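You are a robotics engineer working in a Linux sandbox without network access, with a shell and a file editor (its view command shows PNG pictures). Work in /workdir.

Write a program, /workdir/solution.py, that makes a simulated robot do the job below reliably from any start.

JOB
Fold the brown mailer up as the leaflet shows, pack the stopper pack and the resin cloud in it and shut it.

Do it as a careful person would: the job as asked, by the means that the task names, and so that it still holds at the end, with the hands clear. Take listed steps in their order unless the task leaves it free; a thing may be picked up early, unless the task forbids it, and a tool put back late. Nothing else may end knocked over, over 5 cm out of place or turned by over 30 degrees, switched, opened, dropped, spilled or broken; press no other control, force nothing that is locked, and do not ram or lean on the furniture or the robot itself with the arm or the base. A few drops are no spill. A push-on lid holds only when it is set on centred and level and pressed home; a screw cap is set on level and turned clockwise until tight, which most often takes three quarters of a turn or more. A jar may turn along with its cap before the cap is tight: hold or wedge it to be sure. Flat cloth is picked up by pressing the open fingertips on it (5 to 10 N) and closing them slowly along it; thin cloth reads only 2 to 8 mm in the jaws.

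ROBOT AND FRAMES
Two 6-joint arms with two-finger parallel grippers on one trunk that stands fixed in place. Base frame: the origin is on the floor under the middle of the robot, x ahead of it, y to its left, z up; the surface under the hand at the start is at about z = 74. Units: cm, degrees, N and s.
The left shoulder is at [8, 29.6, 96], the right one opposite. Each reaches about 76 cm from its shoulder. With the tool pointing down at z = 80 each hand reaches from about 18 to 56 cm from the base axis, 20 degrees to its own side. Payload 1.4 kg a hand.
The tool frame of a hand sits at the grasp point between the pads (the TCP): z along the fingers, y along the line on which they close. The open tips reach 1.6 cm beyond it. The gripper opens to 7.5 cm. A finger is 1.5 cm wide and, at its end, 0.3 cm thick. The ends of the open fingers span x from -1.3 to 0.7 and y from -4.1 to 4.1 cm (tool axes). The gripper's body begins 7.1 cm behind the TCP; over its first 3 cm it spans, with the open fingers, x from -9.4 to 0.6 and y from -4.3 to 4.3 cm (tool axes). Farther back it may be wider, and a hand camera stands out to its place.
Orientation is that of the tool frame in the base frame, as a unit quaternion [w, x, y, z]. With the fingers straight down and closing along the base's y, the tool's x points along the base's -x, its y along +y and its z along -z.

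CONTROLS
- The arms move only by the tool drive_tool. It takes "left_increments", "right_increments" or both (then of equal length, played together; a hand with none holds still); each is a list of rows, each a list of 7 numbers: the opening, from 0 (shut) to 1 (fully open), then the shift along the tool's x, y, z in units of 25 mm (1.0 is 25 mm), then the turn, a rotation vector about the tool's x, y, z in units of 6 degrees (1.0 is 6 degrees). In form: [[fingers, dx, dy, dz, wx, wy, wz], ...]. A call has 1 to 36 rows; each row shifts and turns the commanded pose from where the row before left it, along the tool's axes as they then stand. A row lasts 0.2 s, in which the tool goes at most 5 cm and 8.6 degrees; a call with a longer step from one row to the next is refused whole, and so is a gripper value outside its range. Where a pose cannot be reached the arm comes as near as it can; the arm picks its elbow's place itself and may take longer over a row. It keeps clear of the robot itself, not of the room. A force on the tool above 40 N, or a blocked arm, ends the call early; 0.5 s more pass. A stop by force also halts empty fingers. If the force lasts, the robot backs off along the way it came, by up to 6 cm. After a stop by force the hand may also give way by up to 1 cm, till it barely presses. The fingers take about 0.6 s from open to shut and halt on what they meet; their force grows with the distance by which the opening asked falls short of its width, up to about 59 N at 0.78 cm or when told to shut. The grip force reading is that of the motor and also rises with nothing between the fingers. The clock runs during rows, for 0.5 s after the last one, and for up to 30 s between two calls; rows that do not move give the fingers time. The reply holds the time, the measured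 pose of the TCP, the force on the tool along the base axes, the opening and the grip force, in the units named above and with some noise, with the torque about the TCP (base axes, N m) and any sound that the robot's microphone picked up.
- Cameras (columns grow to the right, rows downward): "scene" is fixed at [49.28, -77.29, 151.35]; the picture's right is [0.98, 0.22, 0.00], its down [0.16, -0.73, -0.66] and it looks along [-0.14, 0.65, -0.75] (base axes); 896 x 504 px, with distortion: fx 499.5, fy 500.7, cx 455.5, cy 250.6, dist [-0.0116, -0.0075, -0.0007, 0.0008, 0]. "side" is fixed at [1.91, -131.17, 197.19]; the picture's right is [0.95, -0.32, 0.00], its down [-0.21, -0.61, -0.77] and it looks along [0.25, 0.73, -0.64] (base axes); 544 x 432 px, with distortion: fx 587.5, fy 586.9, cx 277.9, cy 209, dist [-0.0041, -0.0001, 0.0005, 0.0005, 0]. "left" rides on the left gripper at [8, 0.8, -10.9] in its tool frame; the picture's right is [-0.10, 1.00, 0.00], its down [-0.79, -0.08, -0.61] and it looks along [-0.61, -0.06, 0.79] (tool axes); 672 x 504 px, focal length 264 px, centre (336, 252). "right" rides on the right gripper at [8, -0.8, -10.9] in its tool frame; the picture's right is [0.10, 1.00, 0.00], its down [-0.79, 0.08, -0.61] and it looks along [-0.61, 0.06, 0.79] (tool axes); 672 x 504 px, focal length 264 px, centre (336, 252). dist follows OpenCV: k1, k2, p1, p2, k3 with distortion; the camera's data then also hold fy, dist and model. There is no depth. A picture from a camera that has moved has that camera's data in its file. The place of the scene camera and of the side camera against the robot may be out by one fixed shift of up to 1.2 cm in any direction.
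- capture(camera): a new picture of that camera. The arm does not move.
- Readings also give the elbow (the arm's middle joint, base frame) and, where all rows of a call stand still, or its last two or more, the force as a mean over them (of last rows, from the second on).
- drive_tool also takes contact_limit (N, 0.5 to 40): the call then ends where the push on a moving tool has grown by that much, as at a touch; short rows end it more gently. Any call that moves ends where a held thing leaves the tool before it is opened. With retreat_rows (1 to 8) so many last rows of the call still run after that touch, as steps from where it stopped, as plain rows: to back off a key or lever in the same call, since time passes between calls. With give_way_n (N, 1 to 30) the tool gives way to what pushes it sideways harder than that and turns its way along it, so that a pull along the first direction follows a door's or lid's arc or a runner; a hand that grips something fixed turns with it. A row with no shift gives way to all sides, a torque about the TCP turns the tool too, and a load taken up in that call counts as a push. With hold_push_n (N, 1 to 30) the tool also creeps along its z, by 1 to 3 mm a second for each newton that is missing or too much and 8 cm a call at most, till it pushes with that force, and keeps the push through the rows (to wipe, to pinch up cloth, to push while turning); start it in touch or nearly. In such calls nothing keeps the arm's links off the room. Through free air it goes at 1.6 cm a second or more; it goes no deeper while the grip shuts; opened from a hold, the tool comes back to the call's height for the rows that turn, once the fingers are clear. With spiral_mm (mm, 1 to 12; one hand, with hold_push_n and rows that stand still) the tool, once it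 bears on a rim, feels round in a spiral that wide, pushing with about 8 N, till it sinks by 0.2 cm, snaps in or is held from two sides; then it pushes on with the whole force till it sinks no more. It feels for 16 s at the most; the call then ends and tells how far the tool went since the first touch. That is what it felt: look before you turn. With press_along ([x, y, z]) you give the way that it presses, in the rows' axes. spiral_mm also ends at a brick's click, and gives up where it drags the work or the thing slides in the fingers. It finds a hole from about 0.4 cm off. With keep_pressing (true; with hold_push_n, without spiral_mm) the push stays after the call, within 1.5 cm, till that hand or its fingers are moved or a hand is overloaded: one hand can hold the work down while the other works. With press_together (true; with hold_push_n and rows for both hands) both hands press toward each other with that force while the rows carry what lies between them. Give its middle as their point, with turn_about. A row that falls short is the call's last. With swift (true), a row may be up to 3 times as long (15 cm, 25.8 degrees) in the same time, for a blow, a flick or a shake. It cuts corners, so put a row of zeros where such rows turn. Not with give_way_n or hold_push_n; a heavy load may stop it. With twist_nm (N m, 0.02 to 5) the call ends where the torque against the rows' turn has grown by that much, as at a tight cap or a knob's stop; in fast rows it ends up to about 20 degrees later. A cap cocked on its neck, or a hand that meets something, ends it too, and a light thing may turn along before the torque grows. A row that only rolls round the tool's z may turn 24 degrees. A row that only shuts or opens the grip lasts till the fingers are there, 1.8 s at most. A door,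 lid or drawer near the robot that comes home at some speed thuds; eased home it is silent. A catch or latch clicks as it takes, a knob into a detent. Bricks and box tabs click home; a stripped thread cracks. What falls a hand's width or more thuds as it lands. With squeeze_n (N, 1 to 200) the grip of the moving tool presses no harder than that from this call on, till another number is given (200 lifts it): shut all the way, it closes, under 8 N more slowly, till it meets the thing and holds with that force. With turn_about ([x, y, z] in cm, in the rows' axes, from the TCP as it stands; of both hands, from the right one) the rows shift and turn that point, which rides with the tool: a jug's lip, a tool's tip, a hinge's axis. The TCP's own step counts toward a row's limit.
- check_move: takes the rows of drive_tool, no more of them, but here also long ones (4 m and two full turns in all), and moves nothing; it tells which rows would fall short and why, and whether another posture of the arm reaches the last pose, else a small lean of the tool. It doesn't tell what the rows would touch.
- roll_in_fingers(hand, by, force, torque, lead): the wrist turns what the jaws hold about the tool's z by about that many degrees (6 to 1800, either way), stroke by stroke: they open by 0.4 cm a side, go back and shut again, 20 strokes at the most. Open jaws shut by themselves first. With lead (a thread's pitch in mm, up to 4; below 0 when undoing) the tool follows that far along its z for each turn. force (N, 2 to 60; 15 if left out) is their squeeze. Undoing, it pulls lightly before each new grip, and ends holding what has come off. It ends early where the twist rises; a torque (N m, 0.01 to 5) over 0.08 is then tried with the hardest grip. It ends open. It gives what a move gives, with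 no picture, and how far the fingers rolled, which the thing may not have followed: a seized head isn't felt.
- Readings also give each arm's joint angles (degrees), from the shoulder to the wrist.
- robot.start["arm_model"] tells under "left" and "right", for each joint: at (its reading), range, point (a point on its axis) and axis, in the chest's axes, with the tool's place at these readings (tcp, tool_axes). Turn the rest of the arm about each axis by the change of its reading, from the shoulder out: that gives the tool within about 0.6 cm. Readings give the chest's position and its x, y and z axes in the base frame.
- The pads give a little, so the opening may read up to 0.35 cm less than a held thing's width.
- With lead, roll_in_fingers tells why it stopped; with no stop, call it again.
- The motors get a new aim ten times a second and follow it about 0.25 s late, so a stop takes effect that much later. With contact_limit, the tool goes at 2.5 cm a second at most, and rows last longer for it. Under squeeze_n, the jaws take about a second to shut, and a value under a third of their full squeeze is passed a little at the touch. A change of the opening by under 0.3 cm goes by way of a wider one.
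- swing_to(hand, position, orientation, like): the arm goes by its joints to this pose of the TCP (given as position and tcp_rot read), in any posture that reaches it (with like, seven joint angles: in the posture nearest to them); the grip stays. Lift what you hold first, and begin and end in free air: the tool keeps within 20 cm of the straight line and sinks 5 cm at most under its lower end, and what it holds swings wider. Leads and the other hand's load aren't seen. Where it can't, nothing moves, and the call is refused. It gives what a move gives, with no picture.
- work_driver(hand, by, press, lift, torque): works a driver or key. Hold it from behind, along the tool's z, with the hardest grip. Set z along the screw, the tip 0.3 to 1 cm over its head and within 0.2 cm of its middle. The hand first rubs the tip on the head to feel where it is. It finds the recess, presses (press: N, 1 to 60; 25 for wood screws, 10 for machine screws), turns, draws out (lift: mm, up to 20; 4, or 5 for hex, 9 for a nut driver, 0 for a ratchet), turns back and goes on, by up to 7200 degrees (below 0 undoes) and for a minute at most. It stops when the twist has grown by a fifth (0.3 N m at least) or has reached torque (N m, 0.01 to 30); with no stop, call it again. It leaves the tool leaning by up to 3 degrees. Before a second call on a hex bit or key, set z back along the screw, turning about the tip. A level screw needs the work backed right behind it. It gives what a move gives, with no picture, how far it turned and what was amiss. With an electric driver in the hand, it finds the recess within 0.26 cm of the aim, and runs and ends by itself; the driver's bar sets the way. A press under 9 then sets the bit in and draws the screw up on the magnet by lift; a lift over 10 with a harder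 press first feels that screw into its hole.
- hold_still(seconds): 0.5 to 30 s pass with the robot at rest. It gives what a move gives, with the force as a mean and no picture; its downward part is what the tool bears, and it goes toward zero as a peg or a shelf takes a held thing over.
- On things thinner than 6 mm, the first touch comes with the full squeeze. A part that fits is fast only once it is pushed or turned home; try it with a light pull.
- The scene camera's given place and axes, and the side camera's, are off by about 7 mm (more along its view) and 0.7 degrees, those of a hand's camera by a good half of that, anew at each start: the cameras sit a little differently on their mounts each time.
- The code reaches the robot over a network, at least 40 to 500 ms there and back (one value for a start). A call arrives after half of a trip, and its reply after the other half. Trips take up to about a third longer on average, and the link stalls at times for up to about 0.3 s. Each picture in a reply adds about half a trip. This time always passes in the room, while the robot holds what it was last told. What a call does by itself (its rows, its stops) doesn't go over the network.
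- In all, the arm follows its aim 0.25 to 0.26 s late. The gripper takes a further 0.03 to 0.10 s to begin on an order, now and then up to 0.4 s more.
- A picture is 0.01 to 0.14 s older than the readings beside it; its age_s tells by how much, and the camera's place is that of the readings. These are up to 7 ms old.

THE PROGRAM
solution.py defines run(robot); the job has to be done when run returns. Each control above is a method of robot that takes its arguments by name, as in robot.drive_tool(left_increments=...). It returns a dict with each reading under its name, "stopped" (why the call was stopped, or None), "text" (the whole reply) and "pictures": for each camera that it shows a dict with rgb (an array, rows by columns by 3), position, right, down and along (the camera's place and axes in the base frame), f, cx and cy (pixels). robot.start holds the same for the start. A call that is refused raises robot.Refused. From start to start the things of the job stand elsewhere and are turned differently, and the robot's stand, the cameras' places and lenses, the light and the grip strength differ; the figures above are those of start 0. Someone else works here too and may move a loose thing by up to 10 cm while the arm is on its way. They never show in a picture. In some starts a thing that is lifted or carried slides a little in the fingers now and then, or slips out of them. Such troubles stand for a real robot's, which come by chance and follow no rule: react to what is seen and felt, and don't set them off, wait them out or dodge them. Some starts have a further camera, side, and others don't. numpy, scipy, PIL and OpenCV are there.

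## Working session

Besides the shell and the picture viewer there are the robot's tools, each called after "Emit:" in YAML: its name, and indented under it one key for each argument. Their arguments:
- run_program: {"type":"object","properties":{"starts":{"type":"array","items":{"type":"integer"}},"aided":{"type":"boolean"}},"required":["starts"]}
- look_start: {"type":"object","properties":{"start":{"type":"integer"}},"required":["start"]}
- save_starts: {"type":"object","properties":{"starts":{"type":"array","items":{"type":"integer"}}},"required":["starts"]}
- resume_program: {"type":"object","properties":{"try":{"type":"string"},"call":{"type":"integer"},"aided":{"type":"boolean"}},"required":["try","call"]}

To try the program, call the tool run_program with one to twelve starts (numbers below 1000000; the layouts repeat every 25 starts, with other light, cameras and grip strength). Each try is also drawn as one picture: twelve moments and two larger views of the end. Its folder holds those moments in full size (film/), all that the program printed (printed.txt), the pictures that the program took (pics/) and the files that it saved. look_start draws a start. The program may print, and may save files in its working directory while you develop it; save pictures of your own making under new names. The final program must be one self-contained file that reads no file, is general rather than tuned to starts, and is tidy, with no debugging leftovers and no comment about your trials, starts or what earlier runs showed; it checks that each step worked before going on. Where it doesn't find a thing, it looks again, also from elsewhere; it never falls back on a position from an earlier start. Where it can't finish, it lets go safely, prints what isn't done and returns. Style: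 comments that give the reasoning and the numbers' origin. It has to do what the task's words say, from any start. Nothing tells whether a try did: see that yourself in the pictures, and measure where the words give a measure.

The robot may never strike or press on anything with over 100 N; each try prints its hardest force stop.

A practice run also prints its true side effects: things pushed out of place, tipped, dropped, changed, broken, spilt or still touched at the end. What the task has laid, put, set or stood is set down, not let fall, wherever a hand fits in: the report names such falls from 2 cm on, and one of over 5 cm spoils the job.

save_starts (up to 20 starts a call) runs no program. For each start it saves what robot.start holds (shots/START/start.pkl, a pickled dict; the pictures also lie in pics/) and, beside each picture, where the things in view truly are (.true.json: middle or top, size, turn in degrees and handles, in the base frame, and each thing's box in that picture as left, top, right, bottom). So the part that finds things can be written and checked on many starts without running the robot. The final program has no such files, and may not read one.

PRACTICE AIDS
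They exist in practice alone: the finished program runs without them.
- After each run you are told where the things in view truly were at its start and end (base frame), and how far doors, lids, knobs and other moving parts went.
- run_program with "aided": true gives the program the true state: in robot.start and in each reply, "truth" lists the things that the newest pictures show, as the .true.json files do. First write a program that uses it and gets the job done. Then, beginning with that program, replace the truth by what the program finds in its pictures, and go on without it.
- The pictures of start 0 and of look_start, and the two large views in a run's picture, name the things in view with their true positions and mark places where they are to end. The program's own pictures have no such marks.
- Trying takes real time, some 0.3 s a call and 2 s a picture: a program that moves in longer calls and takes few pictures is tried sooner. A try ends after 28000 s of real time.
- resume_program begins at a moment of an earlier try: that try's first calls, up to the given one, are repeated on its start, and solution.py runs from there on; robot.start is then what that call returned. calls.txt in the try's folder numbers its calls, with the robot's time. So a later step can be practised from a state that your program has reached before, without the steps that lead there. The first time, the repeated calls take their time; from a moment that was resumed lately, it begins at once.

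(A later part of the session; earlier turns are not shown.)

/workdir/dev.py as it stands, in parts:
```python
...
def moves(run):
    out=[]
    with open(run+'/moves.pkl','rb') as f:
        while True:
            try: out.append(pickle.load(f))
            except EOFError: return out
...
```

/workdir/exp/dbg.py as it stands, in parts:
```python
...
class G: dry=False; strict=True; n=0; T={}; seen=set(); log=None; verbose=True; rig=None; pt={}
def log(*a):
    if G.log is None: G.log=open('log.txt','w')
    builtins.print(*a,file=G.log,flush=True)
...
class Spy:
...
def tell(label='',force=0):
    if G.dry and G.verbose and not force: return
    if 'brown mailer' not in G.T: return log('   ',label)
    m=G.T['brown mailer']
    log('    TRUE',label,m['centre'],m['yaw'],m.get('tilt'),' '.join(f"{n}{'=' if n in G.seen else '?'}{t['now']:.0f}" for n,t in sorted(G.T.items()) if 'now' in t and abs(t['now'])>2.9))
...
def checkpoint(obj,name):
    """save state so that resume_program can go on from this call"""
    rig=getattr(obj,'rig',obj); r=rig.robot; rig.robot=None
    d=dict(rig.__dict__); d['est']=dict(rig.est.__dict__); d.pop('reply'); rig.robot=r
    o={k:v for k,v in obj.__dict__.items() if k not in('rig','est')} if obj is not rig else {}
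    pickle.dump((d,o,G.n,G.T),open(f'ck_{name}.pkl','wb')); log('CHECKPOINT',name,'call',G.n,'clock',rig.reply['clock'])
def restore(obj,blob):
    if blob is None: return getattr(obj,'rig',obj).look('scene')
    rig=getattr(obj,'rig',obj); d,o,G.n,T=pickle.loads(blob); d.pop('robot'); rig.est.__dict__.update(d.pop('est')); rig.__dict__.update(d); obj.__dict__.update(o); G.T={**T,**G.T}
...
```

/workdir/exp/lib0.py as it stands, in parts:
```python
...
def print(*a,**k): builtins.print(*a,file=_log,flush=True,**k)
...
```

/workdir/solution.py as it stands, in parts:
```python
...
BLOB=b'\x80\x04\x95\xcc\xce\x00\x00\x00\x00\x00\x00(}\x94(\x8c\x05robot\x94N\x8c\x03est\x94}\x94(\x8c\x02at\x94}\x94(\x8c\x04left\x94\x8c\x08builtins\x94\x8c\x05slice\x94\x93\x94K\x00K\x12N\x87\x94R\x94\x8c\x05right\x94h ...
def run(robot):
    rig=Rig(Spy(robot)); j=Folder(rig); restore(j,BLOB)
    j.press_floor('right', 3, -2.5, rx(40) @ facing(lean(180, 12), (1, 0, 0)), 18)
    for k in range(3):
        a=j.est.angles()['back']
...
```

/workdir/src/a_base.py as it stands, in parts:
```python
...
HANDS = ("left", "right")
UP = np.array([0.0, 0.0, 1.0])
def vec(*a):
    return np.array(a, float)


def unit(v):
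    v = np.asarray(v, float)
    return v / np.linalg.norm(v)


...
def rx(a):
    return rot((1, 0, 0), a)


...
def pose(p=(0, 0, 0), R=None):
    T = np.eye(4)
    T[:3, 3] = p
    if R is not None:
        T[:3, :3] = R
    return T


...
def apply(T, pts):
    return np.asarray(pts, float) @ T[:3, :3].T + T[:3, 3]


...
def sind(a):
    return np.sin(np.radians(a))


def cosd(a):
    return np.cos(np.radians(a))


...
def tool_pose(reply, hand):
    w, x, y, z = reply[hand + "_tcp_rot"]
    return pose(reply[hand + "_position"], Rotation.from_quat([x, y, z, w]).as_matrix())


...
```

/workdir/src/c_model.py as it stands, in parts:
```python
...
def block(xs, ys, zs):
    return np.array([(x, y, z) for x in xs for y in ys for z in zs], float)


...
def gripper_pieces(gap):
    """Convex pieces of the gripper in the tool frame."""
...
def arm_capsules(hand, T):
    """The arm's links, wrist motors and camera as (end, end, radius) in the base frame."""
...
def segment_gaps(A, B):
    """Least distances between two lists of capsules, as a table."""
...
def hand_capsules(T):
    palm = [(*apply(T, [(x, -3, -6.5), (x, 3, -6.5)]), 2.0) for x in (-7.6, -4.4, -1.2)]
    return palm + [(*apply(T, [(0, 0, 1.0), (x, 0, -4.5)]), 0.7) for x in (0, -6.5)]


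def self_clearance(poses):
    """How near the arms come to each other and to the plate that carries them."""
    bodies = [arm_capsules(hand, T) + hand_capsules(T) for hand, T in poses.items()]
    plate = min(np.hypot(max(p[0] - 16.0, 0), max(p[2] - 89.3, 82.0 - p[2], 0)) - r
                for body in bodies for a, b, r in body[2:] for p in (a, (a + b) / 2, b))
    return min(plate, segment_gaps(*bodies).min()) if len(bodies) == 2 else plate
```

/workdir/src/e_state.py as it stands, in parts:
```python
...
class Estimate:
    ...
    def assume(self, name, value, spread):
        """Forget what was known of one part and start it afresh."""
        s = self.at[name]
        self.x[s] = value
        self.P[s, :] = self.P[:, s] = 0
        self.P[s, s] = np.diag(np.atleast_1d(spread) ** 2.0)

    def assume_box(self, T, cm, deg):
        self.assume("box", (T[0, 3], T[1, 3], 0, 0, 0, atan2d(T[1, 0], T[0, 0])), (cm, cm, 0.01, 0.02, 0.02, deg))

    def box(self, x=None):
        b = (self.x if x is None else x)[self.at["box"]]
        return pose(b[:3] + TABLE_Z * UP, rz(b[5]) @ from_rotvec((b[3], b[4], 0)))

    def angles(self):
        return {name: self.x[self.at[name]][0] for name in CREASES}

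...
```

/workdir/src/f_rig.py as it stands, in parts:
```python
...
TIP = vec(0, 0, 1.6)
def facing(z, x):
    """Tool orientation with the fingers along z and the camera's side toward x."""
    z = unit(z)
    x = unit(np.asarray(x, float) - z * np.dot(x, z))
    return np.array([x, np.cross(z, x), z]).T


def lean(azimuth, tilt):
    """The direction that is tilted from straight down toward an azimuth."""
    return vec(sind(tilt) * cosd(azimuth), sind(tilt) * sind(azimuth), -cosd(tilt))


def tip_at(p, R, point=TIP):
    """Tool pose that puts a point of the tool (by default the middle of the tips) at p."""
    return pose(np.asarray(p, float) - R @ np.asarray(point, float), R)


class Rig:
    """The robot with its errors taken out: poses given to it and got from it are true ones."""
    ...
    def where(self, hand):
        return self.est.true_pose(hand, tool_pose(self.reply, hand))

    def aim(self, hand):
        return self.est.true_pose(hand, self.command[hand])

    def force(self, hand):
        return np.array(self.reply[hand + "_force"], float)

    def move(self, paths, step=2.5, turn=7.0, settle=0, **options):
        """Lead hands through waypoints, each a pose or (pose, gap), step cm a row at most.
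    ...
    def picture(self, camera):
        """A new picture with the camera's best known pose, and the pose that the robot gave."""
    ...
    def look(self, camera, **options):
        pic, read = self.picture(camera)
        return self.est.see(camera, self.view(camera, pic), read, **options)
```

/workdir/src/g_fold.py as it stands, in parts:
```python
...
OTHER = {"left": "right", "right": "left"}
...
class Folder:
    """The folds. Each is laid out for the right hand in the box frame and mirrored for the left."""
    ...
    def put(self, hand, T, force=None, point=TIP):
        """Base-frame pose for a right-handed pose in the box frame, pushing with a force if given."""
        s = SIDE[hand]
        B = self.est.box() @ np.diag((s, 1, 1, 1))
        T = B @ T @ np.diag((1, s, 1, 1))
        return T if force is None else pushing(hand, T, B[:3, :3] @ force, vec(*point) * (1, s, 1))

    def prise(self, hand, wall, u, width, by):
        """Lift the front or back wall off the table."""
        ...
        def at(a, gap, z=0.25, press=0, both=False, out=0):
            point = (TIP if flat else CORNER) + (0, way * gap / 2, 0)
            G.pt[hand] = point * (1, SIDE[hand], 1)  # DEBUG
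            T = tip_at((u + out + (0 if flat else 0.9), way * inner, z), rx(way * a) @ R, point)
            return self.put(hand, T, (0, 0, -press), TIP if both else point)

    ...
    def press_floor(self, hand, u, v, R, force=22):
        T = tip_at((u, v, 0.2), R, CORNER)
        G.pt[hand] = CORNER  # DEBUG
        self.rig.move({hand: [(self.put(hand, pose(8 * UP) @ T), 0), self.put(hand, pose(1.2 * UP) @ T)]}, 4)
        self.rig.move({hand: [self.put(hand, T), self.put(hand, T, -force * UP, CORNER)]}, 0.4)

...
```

```bash
cd /workdir && cat > lg <<'E'
#!/bin/bash
# compact log of the last run
sed -e 's/\[ */[/g; s/  */ /g; s/_ear/E/g; s/\(fit [a-z]* [0-9]* [0-9]*\) \[[^]]*\]/\1/' ${1:-$(./last)}/log.txt | tr '\n' '~' | sed 's/~ TRUE/ |/g' | tr '~' '\n' | cut -c1-230
E
chmod +x lg; ./lg
```

```text
26 r [2.98 -2.41 1.36] e [-0.02 0.09 -0.04] F [0 2 3] g 0.0
27 r [2.99 -2.42 -0.1 ] e [-0.26 3.04 2.76] F [2 -7 22] g 0.0
28 l [-10.05 3.98 6.21] e [-0.05 -0.07 0.21] F [-6 -6 -1] g 7.49
29 fit left 180 195 
30 l [-9.99 4.07 1.45] e [0.01 0.02 0.28] F [2 0 2] g 7.49
31 fit left 161 194 
32 l [-10.11 3.92 -0.09] e [-0.1 0.74 1.2 ] F [0 -1 19] g 7.46 | [41.0, -0.2, 74.1] -73.0 0 
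34 l [-10. 4.25 -0.18] e [0.01 1.06 1.11] F [2 5 20] g 7.15 | 11.8 [41.0, -0.2, 74.1] -73.0 0 
36 l [-9.98 4.14 -0.12] e [0.14 0.78 1.09] F [4 5 19] g 7.1 | 10.2 [41.0, -0.2, 74.1] -73.0 0 back=8 backEL=3
38 l [-10. 3.86 -0.27] e [0.11 1.27 1.09] F [-1 -1 18] g 5.85 | 0.0 [41.0, -0.2, 74.1] -73.0 0 
40 l [-10.1 3.78 -0.5 ] e [-0.07 2.02 1.47] F [2 0 20] g 5.38 | 0.1 [41.0, -0.2, 74.1] -73.0 0 
42 l [-10.1 3.82 -0.54] e [-0.14 2.22 1.71] F [2 0 19] g 5.38 | 0.0 [41.0, -0.2, 74.1] -73.0 0 
44 l [-13.13 4.06 1.89] e [-0.13 0.01 -0.11] F [4 2 -2] g 7.33
45 l [-13.23 2.32 7.62] e [-0.23 -0.03 -0.21] F [-2 -2 -2] g 7.33
46 fit left 265 285 backEL=-4 | [41.0, -0.2, 74.1] -73.0 0 
47 l [-9.99 4.01 6.05] e [0.01 -0.04 0.05] F [-7 -6 0] g 7.33
48 fit left 185 196 backEL=-4 lid=1
49 l [-9.92 3.89 1.21] e [0.08 -0.16 0.02] F [-6 -5 2] g 7.33
50 fit left 181 198 backEL=-4 lid=2
51 l [-10.1 3.84 -0.14] e [-0.1 0.68 1.17] F [0 1 18] g 7.33 | [41.1, -0.2, 74.1] -73.0 0 
53 l [-9.99 4.12 -0.14] e [0.02 0.94 1.16] F [-1 1 17] g 7.02 | 10.7 [41.1, -0.2, 74.1] -73.0 0 
55 l [-10.02 3.98 -0.1 ] e [0.09 0.63 1.12] F [0 2 16] g 6.97 | 8.8 [41.1, -0.1, 74.1] -73.0 0 back=10
57 l [-10.01 3.86 -0.13] e [0.09 1.27 1.24] F [2 4 19] g 6.89 | 12.2 [41.1, -0.1, 74.1] -73.0 0 back=20 backEL=6
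59 l [-9.92 4.4 -0.37] e [0.11 2.65 1.62] F [1 4 12] g 5.77 | 4.9 [41.1, -0.1, 74.1] -73.0 0 back=34 backEL=6
61 l [-9.89 4.47 -0.45] e [0.07 2.87 1.81] F [0 6 11] g 5.62 | 7.5 [41.1, -0.1, 74.1] -72.0 0 back=38 backEL=6
63 l [-13.04 3.92 2.08] e [-0.04 -0.13 0.08] F [6 4 -2] g 7.28
64 l [-12.98 2.4 7.73] e [0.02 0.05 -0.1 ] F [-1 -2 -2] g 7.28
65 fit left 255 276 back=11 backEL=-3 lid=2 | [41.1, -0.1, 74.1] -72.0 0 back=13
66 l [-11.14 3.9 6.06] e [-0.24 -0.1 0.06] F [0 1 1] g 7.28
67 fit left 273 295 back=11 backEL=-2 lid=1
68 l [-10.97 3.99 2.71] e [-0.07 -0.01 0.35] F [-1 -3 2] g 7.28
69 fit left 256 287 back=12 backEL=-1 lid=1
70 l [-11.38 3.72 -0.27] e [1.85 -0.07 1.64] F [-2 1 24] g 7.28 | [41.1, -0.1, 74.1] -72.0 0 back=13
72 l [-11.35 3.99 -0.26] e [1.87 0.33 1.62] F [-4 2 24] g 6.94 | 12.4 [41.1, -0.1, 74.1] -72.0 0 back=14
74 l [-11.37 3.81 -0.21] e [1.87 0.42 1.64] F [-3 2 23] g 6.92 | 10.5 [41.1, -0.1, 74.1] -72.0 0 back=18
76 l [-11.34 3.75 -0.19] e [1.93 1.17 1.74] F [-5 0 23] g 6.68 | 8.1 [41.1, -0.1, 74.1] -72.0 0 back=28 backEL=9
78 l [-11.2 4.2 -0.34] e [2.01 2.56 2.1 ] F [-3 -1 12] g 5.54 | 8.5 [41.1, -0.1, 74.1] -72.0 0 back=39 backEL=16
80 l [-11.46 3.91 -0.51] e [1.13 2.4 2.97] F [0 8 6] g 5.51 | 7.3 [41.0, -0.1, 74.2] -71.0 0 back=62 backEL=15
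82 l [-13.8 4.07 2.04] e [0.1 0.07 0.04] F [3 2 -2] g 7.07
83 l [-13.31 2.42 7.86] e [0.18 -0.05 0.16] F [-4 -4 0] g 7.07
84 fit left 256 278 back=24 | [41.1, -0.1, 74.1] -72.0 0 back=25
CHECKPOINT p call 84 clock 123.9
85 l [-14.57 9.2 4.4 ] e [-0.06 0.1 0.15] F [-1 -6 2] g 4.5
86 fit left 182 203 back=24 | [41.1, -0.1, 74.1] -72.0 0 back=25
87 l [-10.77 8.03 2.64] e [-0.01 -0.14 0.29] F [-1 3 1] g 4.5 | [41.1, -0.1, 74.1] -72.0 0 back=25
89 l [-10.7 8.1 2.43] e [0.05 -0.07 0.07] F [-1 4 0] g 0.21 | [41.1, -0.1, 74.1] -72.0 0 back=25 backEL=20 wingL=13
91 l [-10.88 6.63 3.48] e [0. -0.06 0. ] F [0 1 -2] g 0.21 | [41.1, 0.0, 74.1] -71.0 0 back=59 backEL=8 wingL=4
93 l [-10.89 4.72 3.84] e [0.01 -0.14 0.05] F [0 4 -1] g 0.21 | [41.1, 0.0, 74.1] -71.0 0 back=93
95 l [-10.84 3.28 3.46] e [0.06 -0.18 0.07] F [-4 1 6] g 0.21 | [41.1, 0.0, 74.1] -72.0 0 back=118 backEL=-4
97 l [-10.89 2.62 3.12] e [0. -0.26 0.11] F [-1 3 2] g 0.21 | [41.1, 0.0, 74.1] -72.0 0 back=130 backEL=-6 lid=-5
99 l [-10.87 2.29 2.84] e [0.02 -0.27 0.11] F [-2 1 9] g 0.21
99 >> the right forearm leant on something, up to 5 N | [41.1, 0.0, 74.1] -72.0 0 back=136 backEL=-4 lid=-5
102 l [-10.83 5.79 3.85] e [0.06 0.12 0.09] F [-2 -5 0] g 0.21
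102 >> the right forearm leant on something, up to 13 N
103 l [-15.8 5.7 5.7] e [0.09 -0.09 -0.08] F [1 4 -3] g 3.02 | [41.3, 0.0, 74.1] -72.0 0 back=79
CHECKPOINT b call 104 clock 171.8
```

```bash
cd /workdir && R=$(./last) && CROP=200,40,640,400 ./mont v/a.jpg 3 440 $R/p090* $R/p100* $R/p104*; cat > t.py <<'E'
from dev import *
for n,c,r in moves(sys.argv[1]):
    if n in map(int,sys.argv[2:]):
        P={h:tool_pose(r,h) for h in HANDS}; b=[arm_capsules(h,T)+hand_capsules(T) for h,T in P.items()]; g=segment_gaps(*b)
        print(n,'arms',g.min().round(1),np.unravel_index(g.argmin(),g.shape),'plate',[self_clearance({h:T}).round(1) for h,T in P.items()])
E
cp t.py clr.py; python3 t.py $R 27 95 97 99 102
```

```text
27 arms 23.9 (np.int64(9), np.int64(4)) plate [np.float64(10.0), np.float64(5.1)]
95 arms 6.6 (np.int64(8), np.int64(8)) plate [np.float64(7.9), np.float64(5.1)]
97 arms 6.2 (np.int64(8), np.int64(8)) plate [np.float64(4.2), np.float64(5.1)]
99 arms 6.0 (np.int64(8), np.int64(8)) plate [np.float64(2.1), np.float64(5.0)]
102 arms 12.0 (np.int64(8), np.int64(8)) plate [np.float64(19.6), np.float64(5.1)]
```

View /workdir/v/a.jpg

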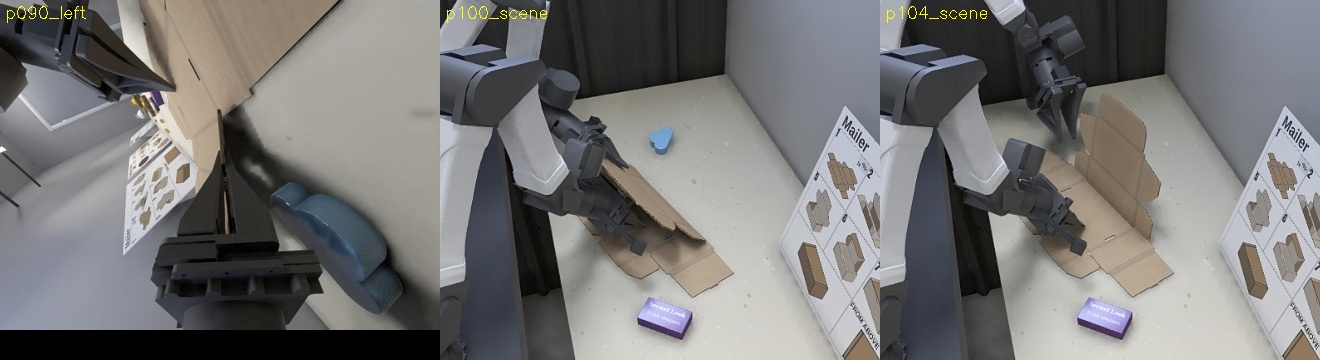

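```bash
cd /workdir && python3 - <<'E'
s=open('sim').read()
s=s.replace('''armature=".005"/>'
''','''armature=".005"/>'+{2:f'<geom name="{H}arm" type="capsule" fromto="0 0 .055 .245 0 .06" size=".038" contype="2" conaffinity="1"/>',3:f'<geom name="{H}w4" type="capsule" fromto="0 0 0 .074 0 .06" size=".038" contype="2" conaffinity="1"/><geom name="{H}w5" type="capsule" fromto=".074 0 .03 .074 0 .07" size=".036" contype="2" conaffinity="1"/>'}.get(i,'')
''')
open('sim','w').write(s)
s=open('src/g_fold.py').read()
s=s.replace("way * inner, z), rx","way * inner, z - 0.6 * sind(max(a, 0))), rx")
s+='''
    def front_wall(self, hand):
        rig, holder = self.rig, OTHER[hand]
        R = facing(lean(150, 33), (1, 0, 0))

        def at(a, depth=1.7, force=0, off=0):
            b = max(a, 72)
            normal = vec(0, sind(a), cosd(a))
            p = vec(4, -5.15, 0.15) + 6.25 * vec(0, -cosd(a), sind(a)) - 0.15 * normal
            p -= depth * vec(0, -cosd(b), sind(b)) + (0.5 + off) * vec(0, sind(b), cosd(b))
            p[2] = max(p[2], 0.45)
            return self.put(hand, tip_at(p, R), force * normal)

        rig.move({holder: self.put(holder, tip_at((13, -2, 8), facing(lean(180, 35), (1, 0, 0))))}, 4)
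        self.press_floor(holder, 5, 0.8, facing(lean(180, 43), (1, 0, 0)), 23)
        a0 = self.est.angles()["front"]
        rig.move({hand: (pose(5 * UP) @ at(a0, 0, off=1), 0)}, 4)
        self.est.assume_box(self.est.box(), .4, 2); rig.look(hand); tell()
        rig.move({hand: at(a0, 0, off=1)})
        rig.move({hand: [at(a0, off=0.8), at(a0)]}, 0.4)
        for a in (50, 90, 130, 150):
            rig.move({hand: [at(b, force=3) for b in np.linspace(a0, a, 5)]}, 0.6); a0 = a
            rig.picture("scene"); tell()
        rig.robot.hold_still(seconds=18)
        rig.move({hand: [at(b) for b in np.linspace(130, 65, 5)] + [pose(4 * UP) @ at(65)]}, 1)
        rig.move({holder: self.put(holder, tip_at((7, 0, 4), facing(lean(180, 43), (1, 0, 0))))})
        self.est.assume_box(self.est.box(), .4, 2); self.est.assume("front", 82, 5); rig.look(hand); rig.look(holder); rig.look("scene"); tell()
'''
open('src/g_fold.py','w').write(s)
E
cat > exp/e1.py <<'E'
def run(robot):
    rig=Rig(Spy(robot)); j=Folder(rig); restore(j,BLOB)
    rig.move({'right':[pose(3*UP)@rig.where('right'),j.put('right',tip_at((17,-9,10),facing(lean(150,33),(1,0,0))))],'left':[None,j.put('left',tip_at((17,-8,10),facing(lean(150,20),(1,0,0))))]})
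    j.est.assume('back',80,5); j.est.assume_box(j.est.box(),.5,2); rig.look('left'); rig.look('right'); tell()
    for k in range(3):
        a=j.est.angles()['front']
        if a<10: j.prise('left','front',3.0,6.25,35)
    checkpoint(j,'p')
    if j.est.angles()['front']>8: j.front_wall('right'); checkpoint(j,'f')
E
./mk exp/e1.py runs/029_start4/ck_b.pkl && ./sim x=41.3 y=0 yaw=-72 ang=back:79 | cut -c1-200 | grep -v '^[0-9]* [lr] '
```

```text
    TRUE  [41.3, 0.0, 74.2] -72 0 back=79
    TRUE  [41.3, 0.0, 74.2] -72 0 back=79
!! close 3 1.3
    TRUE  [41.3, 0.0, 74.2] -72 0 back=79
    TRUE Lf+0:floor=6 Lf-0:table=15 [41.3, 0.0, 74.1] -72 0 back=79
    TRUE Lf-0:table=13 Lf+0:floor=23 Lf-0:front=13 [41.2, -0.0, 74.1] -72 0 back=79
    TRUE Lf+0:floor=22 Lf-0:front=13 [41.2, -0.0, 74.1] -72 0 back=79 front=9
    TRUE Lf+0:floor=21 Lf-0:front=7 [41.2, -0.0, 74.1] -72 0 back=79 front=20
    TRUE Lf+0:floor=20 Lf-0:front=9 Lw5:lid=0 [41.2, -0.1, 74.1] -72 0 back=76 front=36
    TRUE Lf+0:floor=15 Lf-0:front=18 Lw5:lid=0 Lf+0:front=8 [41.5, 0.0, 74.1] -72 0 back=72 front=37 lid=-4
    TRUE Lf+0:floor=6 Lf-0:front=9 Lf+0:front=21 Lw5:lid=0 [41.6, 0.1, 74.1] -72 0 back=76 front=16
    TRUE  [41.6, 0.1, 74.1] -72 0 back=76 front=16
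CHECKPOINT p call 11 clock 21.0
    TRUE  [41.6, 0.1, 74.1] -72 0 back=76 front=16
    TRUE  [41.6, 0.1, 74.1] -72 0 back=76 front=16
    TRUE Lf-0:floor=14 Lf+0:floor=13 [41.6, 0.0, 74.1] -72 0 back=78 front=16
    TRUE Lf-0:floor=9 Lf+0:floor=8 [41.6, 0.0, 74.1] -72 0 back=78 front=16
    TRUE Lf-0:floor=9 Lf+0:floor=8 [41.6, 0.0, 74.1] -72 0 back=78 front=16
    TRUE Lf-0:floor=9 Lf+0:floor=9 Rf-0:front=1 [41.6, 0.0, 74.1] -72 0 back=78 front=15
    TRUE Lf-0:floor=29 Lf+0:floor=31 Rf-0:front=16 [41.8, -0.0, 74.1] -71 0 back=76 front=39
18   >> OVERLOAD left
    TRUE Lf-0:floor=24 Lf+0:floor=24 Rf-0:front=15 [42.3, -0.1, 74.1] -68 0 back=77 front=80
19   >> OVERLOAD left
    TRUE Lf-0:floor=21 Lf+0:floor=17 Rf-0:front=6 [43.1, 0.0, 74.1] -63 0 back=77 front=92
    TRUE Lf-0:floor=22 Lf+0:floor=11 Rf-0:front=9 Lpalm:back_earL=0 [43.8, 0.3, 74.1] -59 0 back=77 front=90
    TRUE Lf-0:floor=32 Lf+0:floor=10 Lpalm:back=1 Rf-0:front=3 [44.3, 0.8, 74.1] -54 0 back=75 front=51
23   >> OVERLOAD left
    TRUE Lf-0:floor=22 Lf+0:floor=6 [42.4, 1.9, 74.1] -55 0 back=76 front=51
CHECKPOINT f call 24 clock 62.8
sim 63 s in 18
```

```bash
cd /workdir && python3 - <<'E'
s=open('src/g_fold.py').read()
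s=s.replace("R = facing(lean(150, 33), (1, 0, 0))\n\n        def at(a, depth=1.7","R = rx(30) @ facing(lean(180, 25), (1, 0, 0))\n\n        def at(a, depth=1.6")
s=s.replace("b = max(a, 72)","b = max(a, 50)").replace("vec(4, -5.15, 0.15)","vec(2, -5.15, 0.15)").replace("(0.5 + off) * vec(0, sind(b), cosd(b))","(0.3 + off) * vec(0, sind(b), cosd(b))")
s=s.replace("            p -= depth","            depth = min(depth, (p[2] - 0.6) / sind(b))\n            p -= depth").replace("            p[2] = max(p[2], 0.45)\n","")
s=s.replace("(0.3 + off) * vec(0, sind(b), cosd(b))","0.3 * vec(0, sind(b), cosd(b)) + (0, off, 0)")
open('src/g_fold.py','w').write(s)
E
cat > exp/e2.py <<'E'
def run(robot):
    rig=Rig(Spy(robot)); j=Folder(rig); restore(j,BLOB)
    j.front_wall('right'); checkpoint(j,'f')
E
./mk exp/e2.py && ./sim x=41.3 y=0 yaw=-72 load=p | cut -c1-200
```

```text
12 l [-13.09  -2.01   7.9 ] e [-0.09 -0.01 -0.1 ] F [0 0 0] g 7.3
    TRUE  [41.6, 0.1, 74.1] -72 0 back=76 front=16
13 l [-5.06  1.09  1.54] e [-0.06  0.29  0.14] F [0 0 0] g -0.04
    TRUE  [41.6, 0.1, 74.1] -72 0 back=76 front=16
14 l [-5.11  1.03  0.29] e [3.06 1.28 3.15] F [-7 -2 33] g -0.04
    TRUE Lf-0:floor=14 Lf+0:floor=13 [41.6, 0.0, 74.1] -72 0 back=78 front=16
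15 r [  1.88 -12.38   6.67] e [-0.12  0.06  0.15] F [0 0 0] g -0.04
    TRUE Lf-0:floor=8 Lf+0:floor=9 [41.6, 0.0, 74.1] -72 0 back=78 front=16
16 r [  1.85 -12.36   1.65] e [-0.15  0.07  0.13] F [0 0 0] g -0.04
    TRUE Lf-0:floor=8 Lf+0:floor=9 [41.6, 0.0, 74.1] -72 0 back=78 front=16
17 r [  2.12 -11.15   0.33] e [ 0.12 -0.65 -0.08] F [  6 -17  24] g -0.04
    TRUE Lf-0:floor=8 Lf+0:floor=9 Rf-0:front=7 Rf+0:table=23 [41.6, 0.0, 74.1] -72 0 back=78 front=15
18 r [ 1.78 -8.33  3.57] e [-0.17 -0.72 -0.48] F [ 0 -4  2] g -0.04
    TRUE Lf-0:floor=28 Lf+0:floor=30 Rf+0:table=23 Rf-0:front=15 [41.9, 0.0, 74.1] -71 0 back=77 front=55
18   >> OVERLOAD left
19 r [ 2.08 -5.73  4.74] e [-0.02 -0.86 -0.53] F [-1 -3 -4] g -0.04
    TRUE Lf-0:floor=24 Lf+0:floor=20 Rf-0:front=4 [42.2, -0.1, 74.1] -69 0 back=77 front=80
19   >> OVERLOAD left
20 r [ 2.15 -2.82  3.86] e [-0.05 -0.56 -0.2 ] F [ 1 -4  4] g -0.04
    TRUE Lf-0:floor=25 Lf+0:floor=18 Rf-0:front=11 Lpalm:front_earL=13 [42.9, 0.1, 74.1] -64 0 back=77 front=108
20   >> OVERLOAD left
21 r [ 2.04 -1.57  3.26] e [-0.18 -0.17  0.57] F [  3 -12  17] g -0.04
    TRUE Lf-0:floor=26 Lf+0:floor=17 Rf-0:front=21 Lpalm:front_earL=15 [43.3, 0.4, 74.1] -61 0 back=77 front=122 front_earL=-33
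21   >> OVERLOAD left
23 r [ 1.95 -7.59  8.02] e [-0.05 -0.07 -0.15] F [0 0 0] g -0.04
    TRUE Lf-0:floor=30 Lf+0:floor=14 Lpalm:front_earL=20 Rf-0:front=12 [43.5, 0.6, 74.1] -60 0 back=76 front=73 front_earL=-23
23   >> OVERLOAD left
24 l [-7.25  0.18  3.63] e [ 0.11  0.18 -0.03] F [0 0 0] g -0.04
    TRUE Lf-0:floor=20 Lf+0:floor=9 [42.2, 1.4, 74.1] -60 0 back=77 front=73 front_earL=-22
CHECKPOINT f call 24 clock 42.4
sim 42 s in 9
```

```bash
cd /workdir && sed -i "s/G_=gripper_pieces(0); s+=mesh(H+'palm',G_\[0\],c)/G_=gripper_pieces(0); s+=mesh(H+'palm',block((-9.4,.6),(-4.3,4.3),(-10,-7.1)),c)/; s/noslip_iterations=\"2\"/noslip_iterations=\"5\"/" sim && python3 - <<'E'
s=open('sim').read()
s=s.replace("F=np.zeros(3); b=np.zeros(6); H=h[0].upper()","F=np.zeros(3); b=np.zeros(6); H=h[0].upper(); tot={}")
s=s.replace("if b[0]>.05: s.touch[k]=max(s.touch.get(k,0),b[0])","tot[k]=tot.get(k,0)+b[0]\n        for k,x in tot.items():\n            if x>.05: s.touch[k]=max(s.touch.get(k,0),x)")
open('sim','w').write(s)
E
sed -i 's/(p\[2\] - 0.6)/(p[2] - 0.85)/' src/g_fold.py; ./mk exp/e2.py && ./sim x=41.3 y=0 yaw=-72 load=p | cut -c1-200 | tail -16
```

```text
19 r [ 2.06 -5.72  4.75] e [-0.04 -0.86 -0.53] F [ 2 -4  3] g -0.04
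    TRUE Lf-0:floor=23 Lf+0:floor=21 Rf-0:front=4 [42.3, -0.0, 74.1] -68 0 back=77 front=79
19   >> OVERLOAD left
20 r [ 2.17 -2.84  3.83] e [-0.03 -0.59 -0.24] F [ 2 -4  6] g -0.04
    TRUE Lf-0:floor=25 Lf+0:floor=18 Rf-0:front=6 [43.1, 0.2, 74.1] -63 0 back=77 front=106
20   >> OVERLOAD left
21 r [ 2.14 -1.43  2.96] e [-0.08 -0.03  0.27] F [ 2 -4  9] g -0.04
    TRUE Lf-0:floor=32 Lf+0:floor=17 Rf-0:front=8 [43.6, 0.5, 74.1] -59 0 back=77 front=120
21   >> OVERLOAD left
23 r [ 1.95 -7.59  8.02] e [-0.05 -0.07 -0.15] F [0 0 0] g -0.04
    TRUE Lf-0:floor=35 Lf+0:floor=15 Rf-0:front=4 [44.6, 1.0, 74.1] -53 0 back=76 front=63
23   >> OVERLOAD left
24 l [-7.25  0.18  3.63] e [ 0.11  0.18 -0.03] F [0 0 0] g -0.04
    TRUE Lf-0:floor=23 Lf+0:floor=6 [43.1, 1.8, 74.1] -53 0 back=77 front=63
CHECKPOINT f call 24 clock 42.4
sim 42 s in 13
```

```bash
cd /workdir && python3 - <<'E'
s=open('sim').read()
s=s.replace("M=mujoco.MjModel.from_xml_string(xml);","M=mujoco.MjModel.from_xml_string(xml); M.opt.noslip_iterations=int(O.get('ns',0)); M.opt.impratio=O.get('ir',10); M.dof_armature[:3]=O.get('arm',.1); M.dof_armature[3:6]=O.get('arm',.1)*.01; M.geom_solref[:,0]=O.get('sr',.006);")
open('sim','w').write(s)
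E
for o in "" "ir=100" "ns=3" "ir=100 sr=.01"; do echo $o; ./sim x=41.3 y=0 yaw=-72 load=p $o | cut -c1-200 | tail -9 | grep -v '^[0-9]* [lr] '; done
```

```text
    TRUE Lf-0:floor=20 Lf+0:floor=17 Lf-2:front=15 Lf-3:front=15 Rf-0:front=40 [42.9, 0.6, 74.1] -64 0 back=76 front=126
21   >> OVERLOAD right
    TRUE Lf-0:floor=22 Lf+0:floor=7 Lf-2:front=4 Rf-0:front=6 [43.1, 0.6, 74.1] -62 0 back=76 front=78
    TRUE Lf-0:floor=15 Lf+0:floor=3 [41.1, 1.9, 74.1] -62 0 back=77 front=77
CHECKPOINT f call 24 clock 42.4
sim 42 s in 9
ir=100
    TRUE Lf-0:floor=23 Lf+0:floor=21 Rf-0:front=45 Lf-2:front=24 Lf-3:front=14 [43.0, 0.4, 74.1] -63 0 back=77 front=127
21   >> OVERLOAD right
    TRUE Lf-0:floor=21 Lf+0:floor=8 Lf-2:front=15 Rf-0:front=10 [43.1, 0.5, 74.1] -62 0 back=76 front=78
    TRUE Lf-0:floor=15 Lf+0:floor=4 [41.1, 1.8, 74.1] -62 0 back=77 front=78
CHECKPOINT f call 24 clock 42.2
sim 42 s in 12
ns=3
    TRUE Lf-0:floor=18 Lf+0:floor=13 Rf-0:front=8 Lf-2:front=4 Lf-3:front=4 [42.2, -0.1, 74.1] -69 0 back=76 front=121
    TRUE Lf-0:floor=19 Lf+0:floor=16 Lf-2:front=23 Lf-3:front=15 Rf-0:front=38 [43.1, 0.5, 74.1] -63 0 back=77 front=126
    TRUE Lf-0:floor=10 Lf+0:floor=2 Lf-2:front=32 Rf-0:front=13 [43.4, 0.8, 74.1] -63 0 back=76 front=126
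    TRUE Lf-0:floor=14 Lf-2:front=23 Lf+0:floor=3 [41.4, 1.7, 74.1] -63 0 back=77 front=77
CHECKPOINT f call 24 clock 42.4
sim 42 s in 9
ir=100 sr=.01
    TRUE Lf-0:floor=20 Lf+0:floor=21 Lf-2:front=24 Lf-3:front=15 Rf-0:front=42 [42.9, 0.5, 74.1] -63 0 back=77 front=127
21   >> OVERLOAD right
    TRUE Lf-0:floor=21 Lf+0:floor=7 Lf-2:front=15 Rf-0:front=7 [43.0, 0.6, 74.1] -63 0 back=77 front=79
    TRUE Lf-0:floor=14 Lf+0:floor=5 [41.0, 1.8, 74.1] -63 0 back=77 front=79
CHECKPOINT f call 24 clock 42.4
sim 42 s in 7
```

```bash
cd /workdir && sed -i "s/O.get('ir',10)/O.get('ir',100)/" sim && cat > exp/e3.py <<'E'
def run(robot):
    rig=Rig(Spy(robot)); restore(rig,BLOB); h='left'; G.verbose=False
    d=unit((34,-25,0)); s=np.cross(UP,d)
    def low(T,gap):
        P=np.vstack(gripper_pieces(gap)+[block((6.8,10),(-2.2,2.2),(-13.4,-10.2))]); z=apply(T,P)[:,2]; return z.min(),P[z.argmin()]
    def R(kind,t):
        z=-UP*cosd(t)-s*sind(t)
        return facing(z,{'side':-d,'flip':-s,'cam':s,'diag':-d+s/cosd(t),'fdiag':-d-s/cosd(t)}[kind])
    for kind,t,gap in (('side',0,0),('side',40,0),('side',60,0),('side',70,0),('side',78,0),('side',78,7.5),('side',70,7.5),('side',60,7.5),('fdiag',50,7.5),('flip',30,0),('flip',40,0),('flip',50,0),('side',0,0),('cam',40,0),('cam',55,0),('cam',65,0)):
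        T=tip_at((40,2,74.3),R(kind,t)); z,P=low(T,gap); T=pose((74.3-z)*UP)@T
        rig.move({h:[(pose(4*UP)@T,gap),pose(.6*UP)@T]},3)
        for k in range(8):
            rig.move({h:pose((-.2-.5*k)*UP)@T},.3); e=rig.where(h)[2,3]-rig.aim(h)[2,3]
            if (e>.3 and rig.force(h)[2]>9) or G.dry: break
        W=rig.where(h); log(kind,t,gap,'model low',round(low(W,gap)[0]-74.3,2),P,'tip',round(apply(W,TIP)[2]-74.3,2),'down',-W[2,:3],'F',rig.force(h)[2])
        rig.move({h:pose(5*UP)@T})
E
./mk exp/e3.py runs/012_start4/ck_cal.pkl && ./dry
```

```text
!! unreachable 32 left -13.6 [-20.  92. -76. 102. -57.  30.]
!! unreachable 33 left -9.6 [-20.  96. -76.  98. -57.  30.]
!! unreachable 34 left -14.7 [-20.  91. -76. 103. -57.  30.]
!! unreachable 35 left -25.3 [-19.  94. -76. 113. -64.  43.]
!! unreachable 36 left -21.4 [-19.  98. -76. 109. -64.  43.]
!! unreachable 37 left -26.4 [-19.  93. -76. 114. -64.  43.]
!! unreachable 38 left -39.1 [-18.  97. -76. 127. -69.  59.]
!! unreachable 39 left -35.4 [-18. 101. -76. 123. -69.  59.]
!! unreachable 40 left -40.1 [-18.  96. -76. 128. -69.  59.]
!! unreachable 41 left -41.5 [-18.  95. -76. 129. -69.  59.]
!! unreachable 42 left -37.7 [-18.  99. -76. 126. -69.  59.]
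!! unreachable 43 left -42.5 [-18.  94. -76. 131. -69.  59.]
!! unreachable 44 left -34.6 [-19.  93. -76. 123. -67.  50.]
!! unreachable 45 left -24.0 [-19.  96. -76. 112. -64.  43.]
!! unreachable 46 left -28.9 [-19.  91. -76. 117. -64.  43.]
!! unreachable 47 left -22.4 [-20.  89. -76. 110. -61.  36.]
!! unreachable 48 left -13.0 [-20.  92. -76. 101. -57.  30.]
!! unreachable 49 left -18.2 [-20.  87. -76. 106. -57.  30.]
!! unreachable 50 left -12.8 [-20.  84. -69. 101. -56.  22.]
!! unreachable 62 left -4.4 [-26.  77. -62.  92. -25. -32.]
!! unreachable 71 left -5.3 [-20.  63. -32.  91. -60. 123.]
!! unreachable 72 left -5.2 [-21.  66. -31.  85. -60. 123.]
!! unreachable 73 left -5.3 [-20.  62. -33.  92. -60. 123.]
dry ok 66 s 73 calls
```

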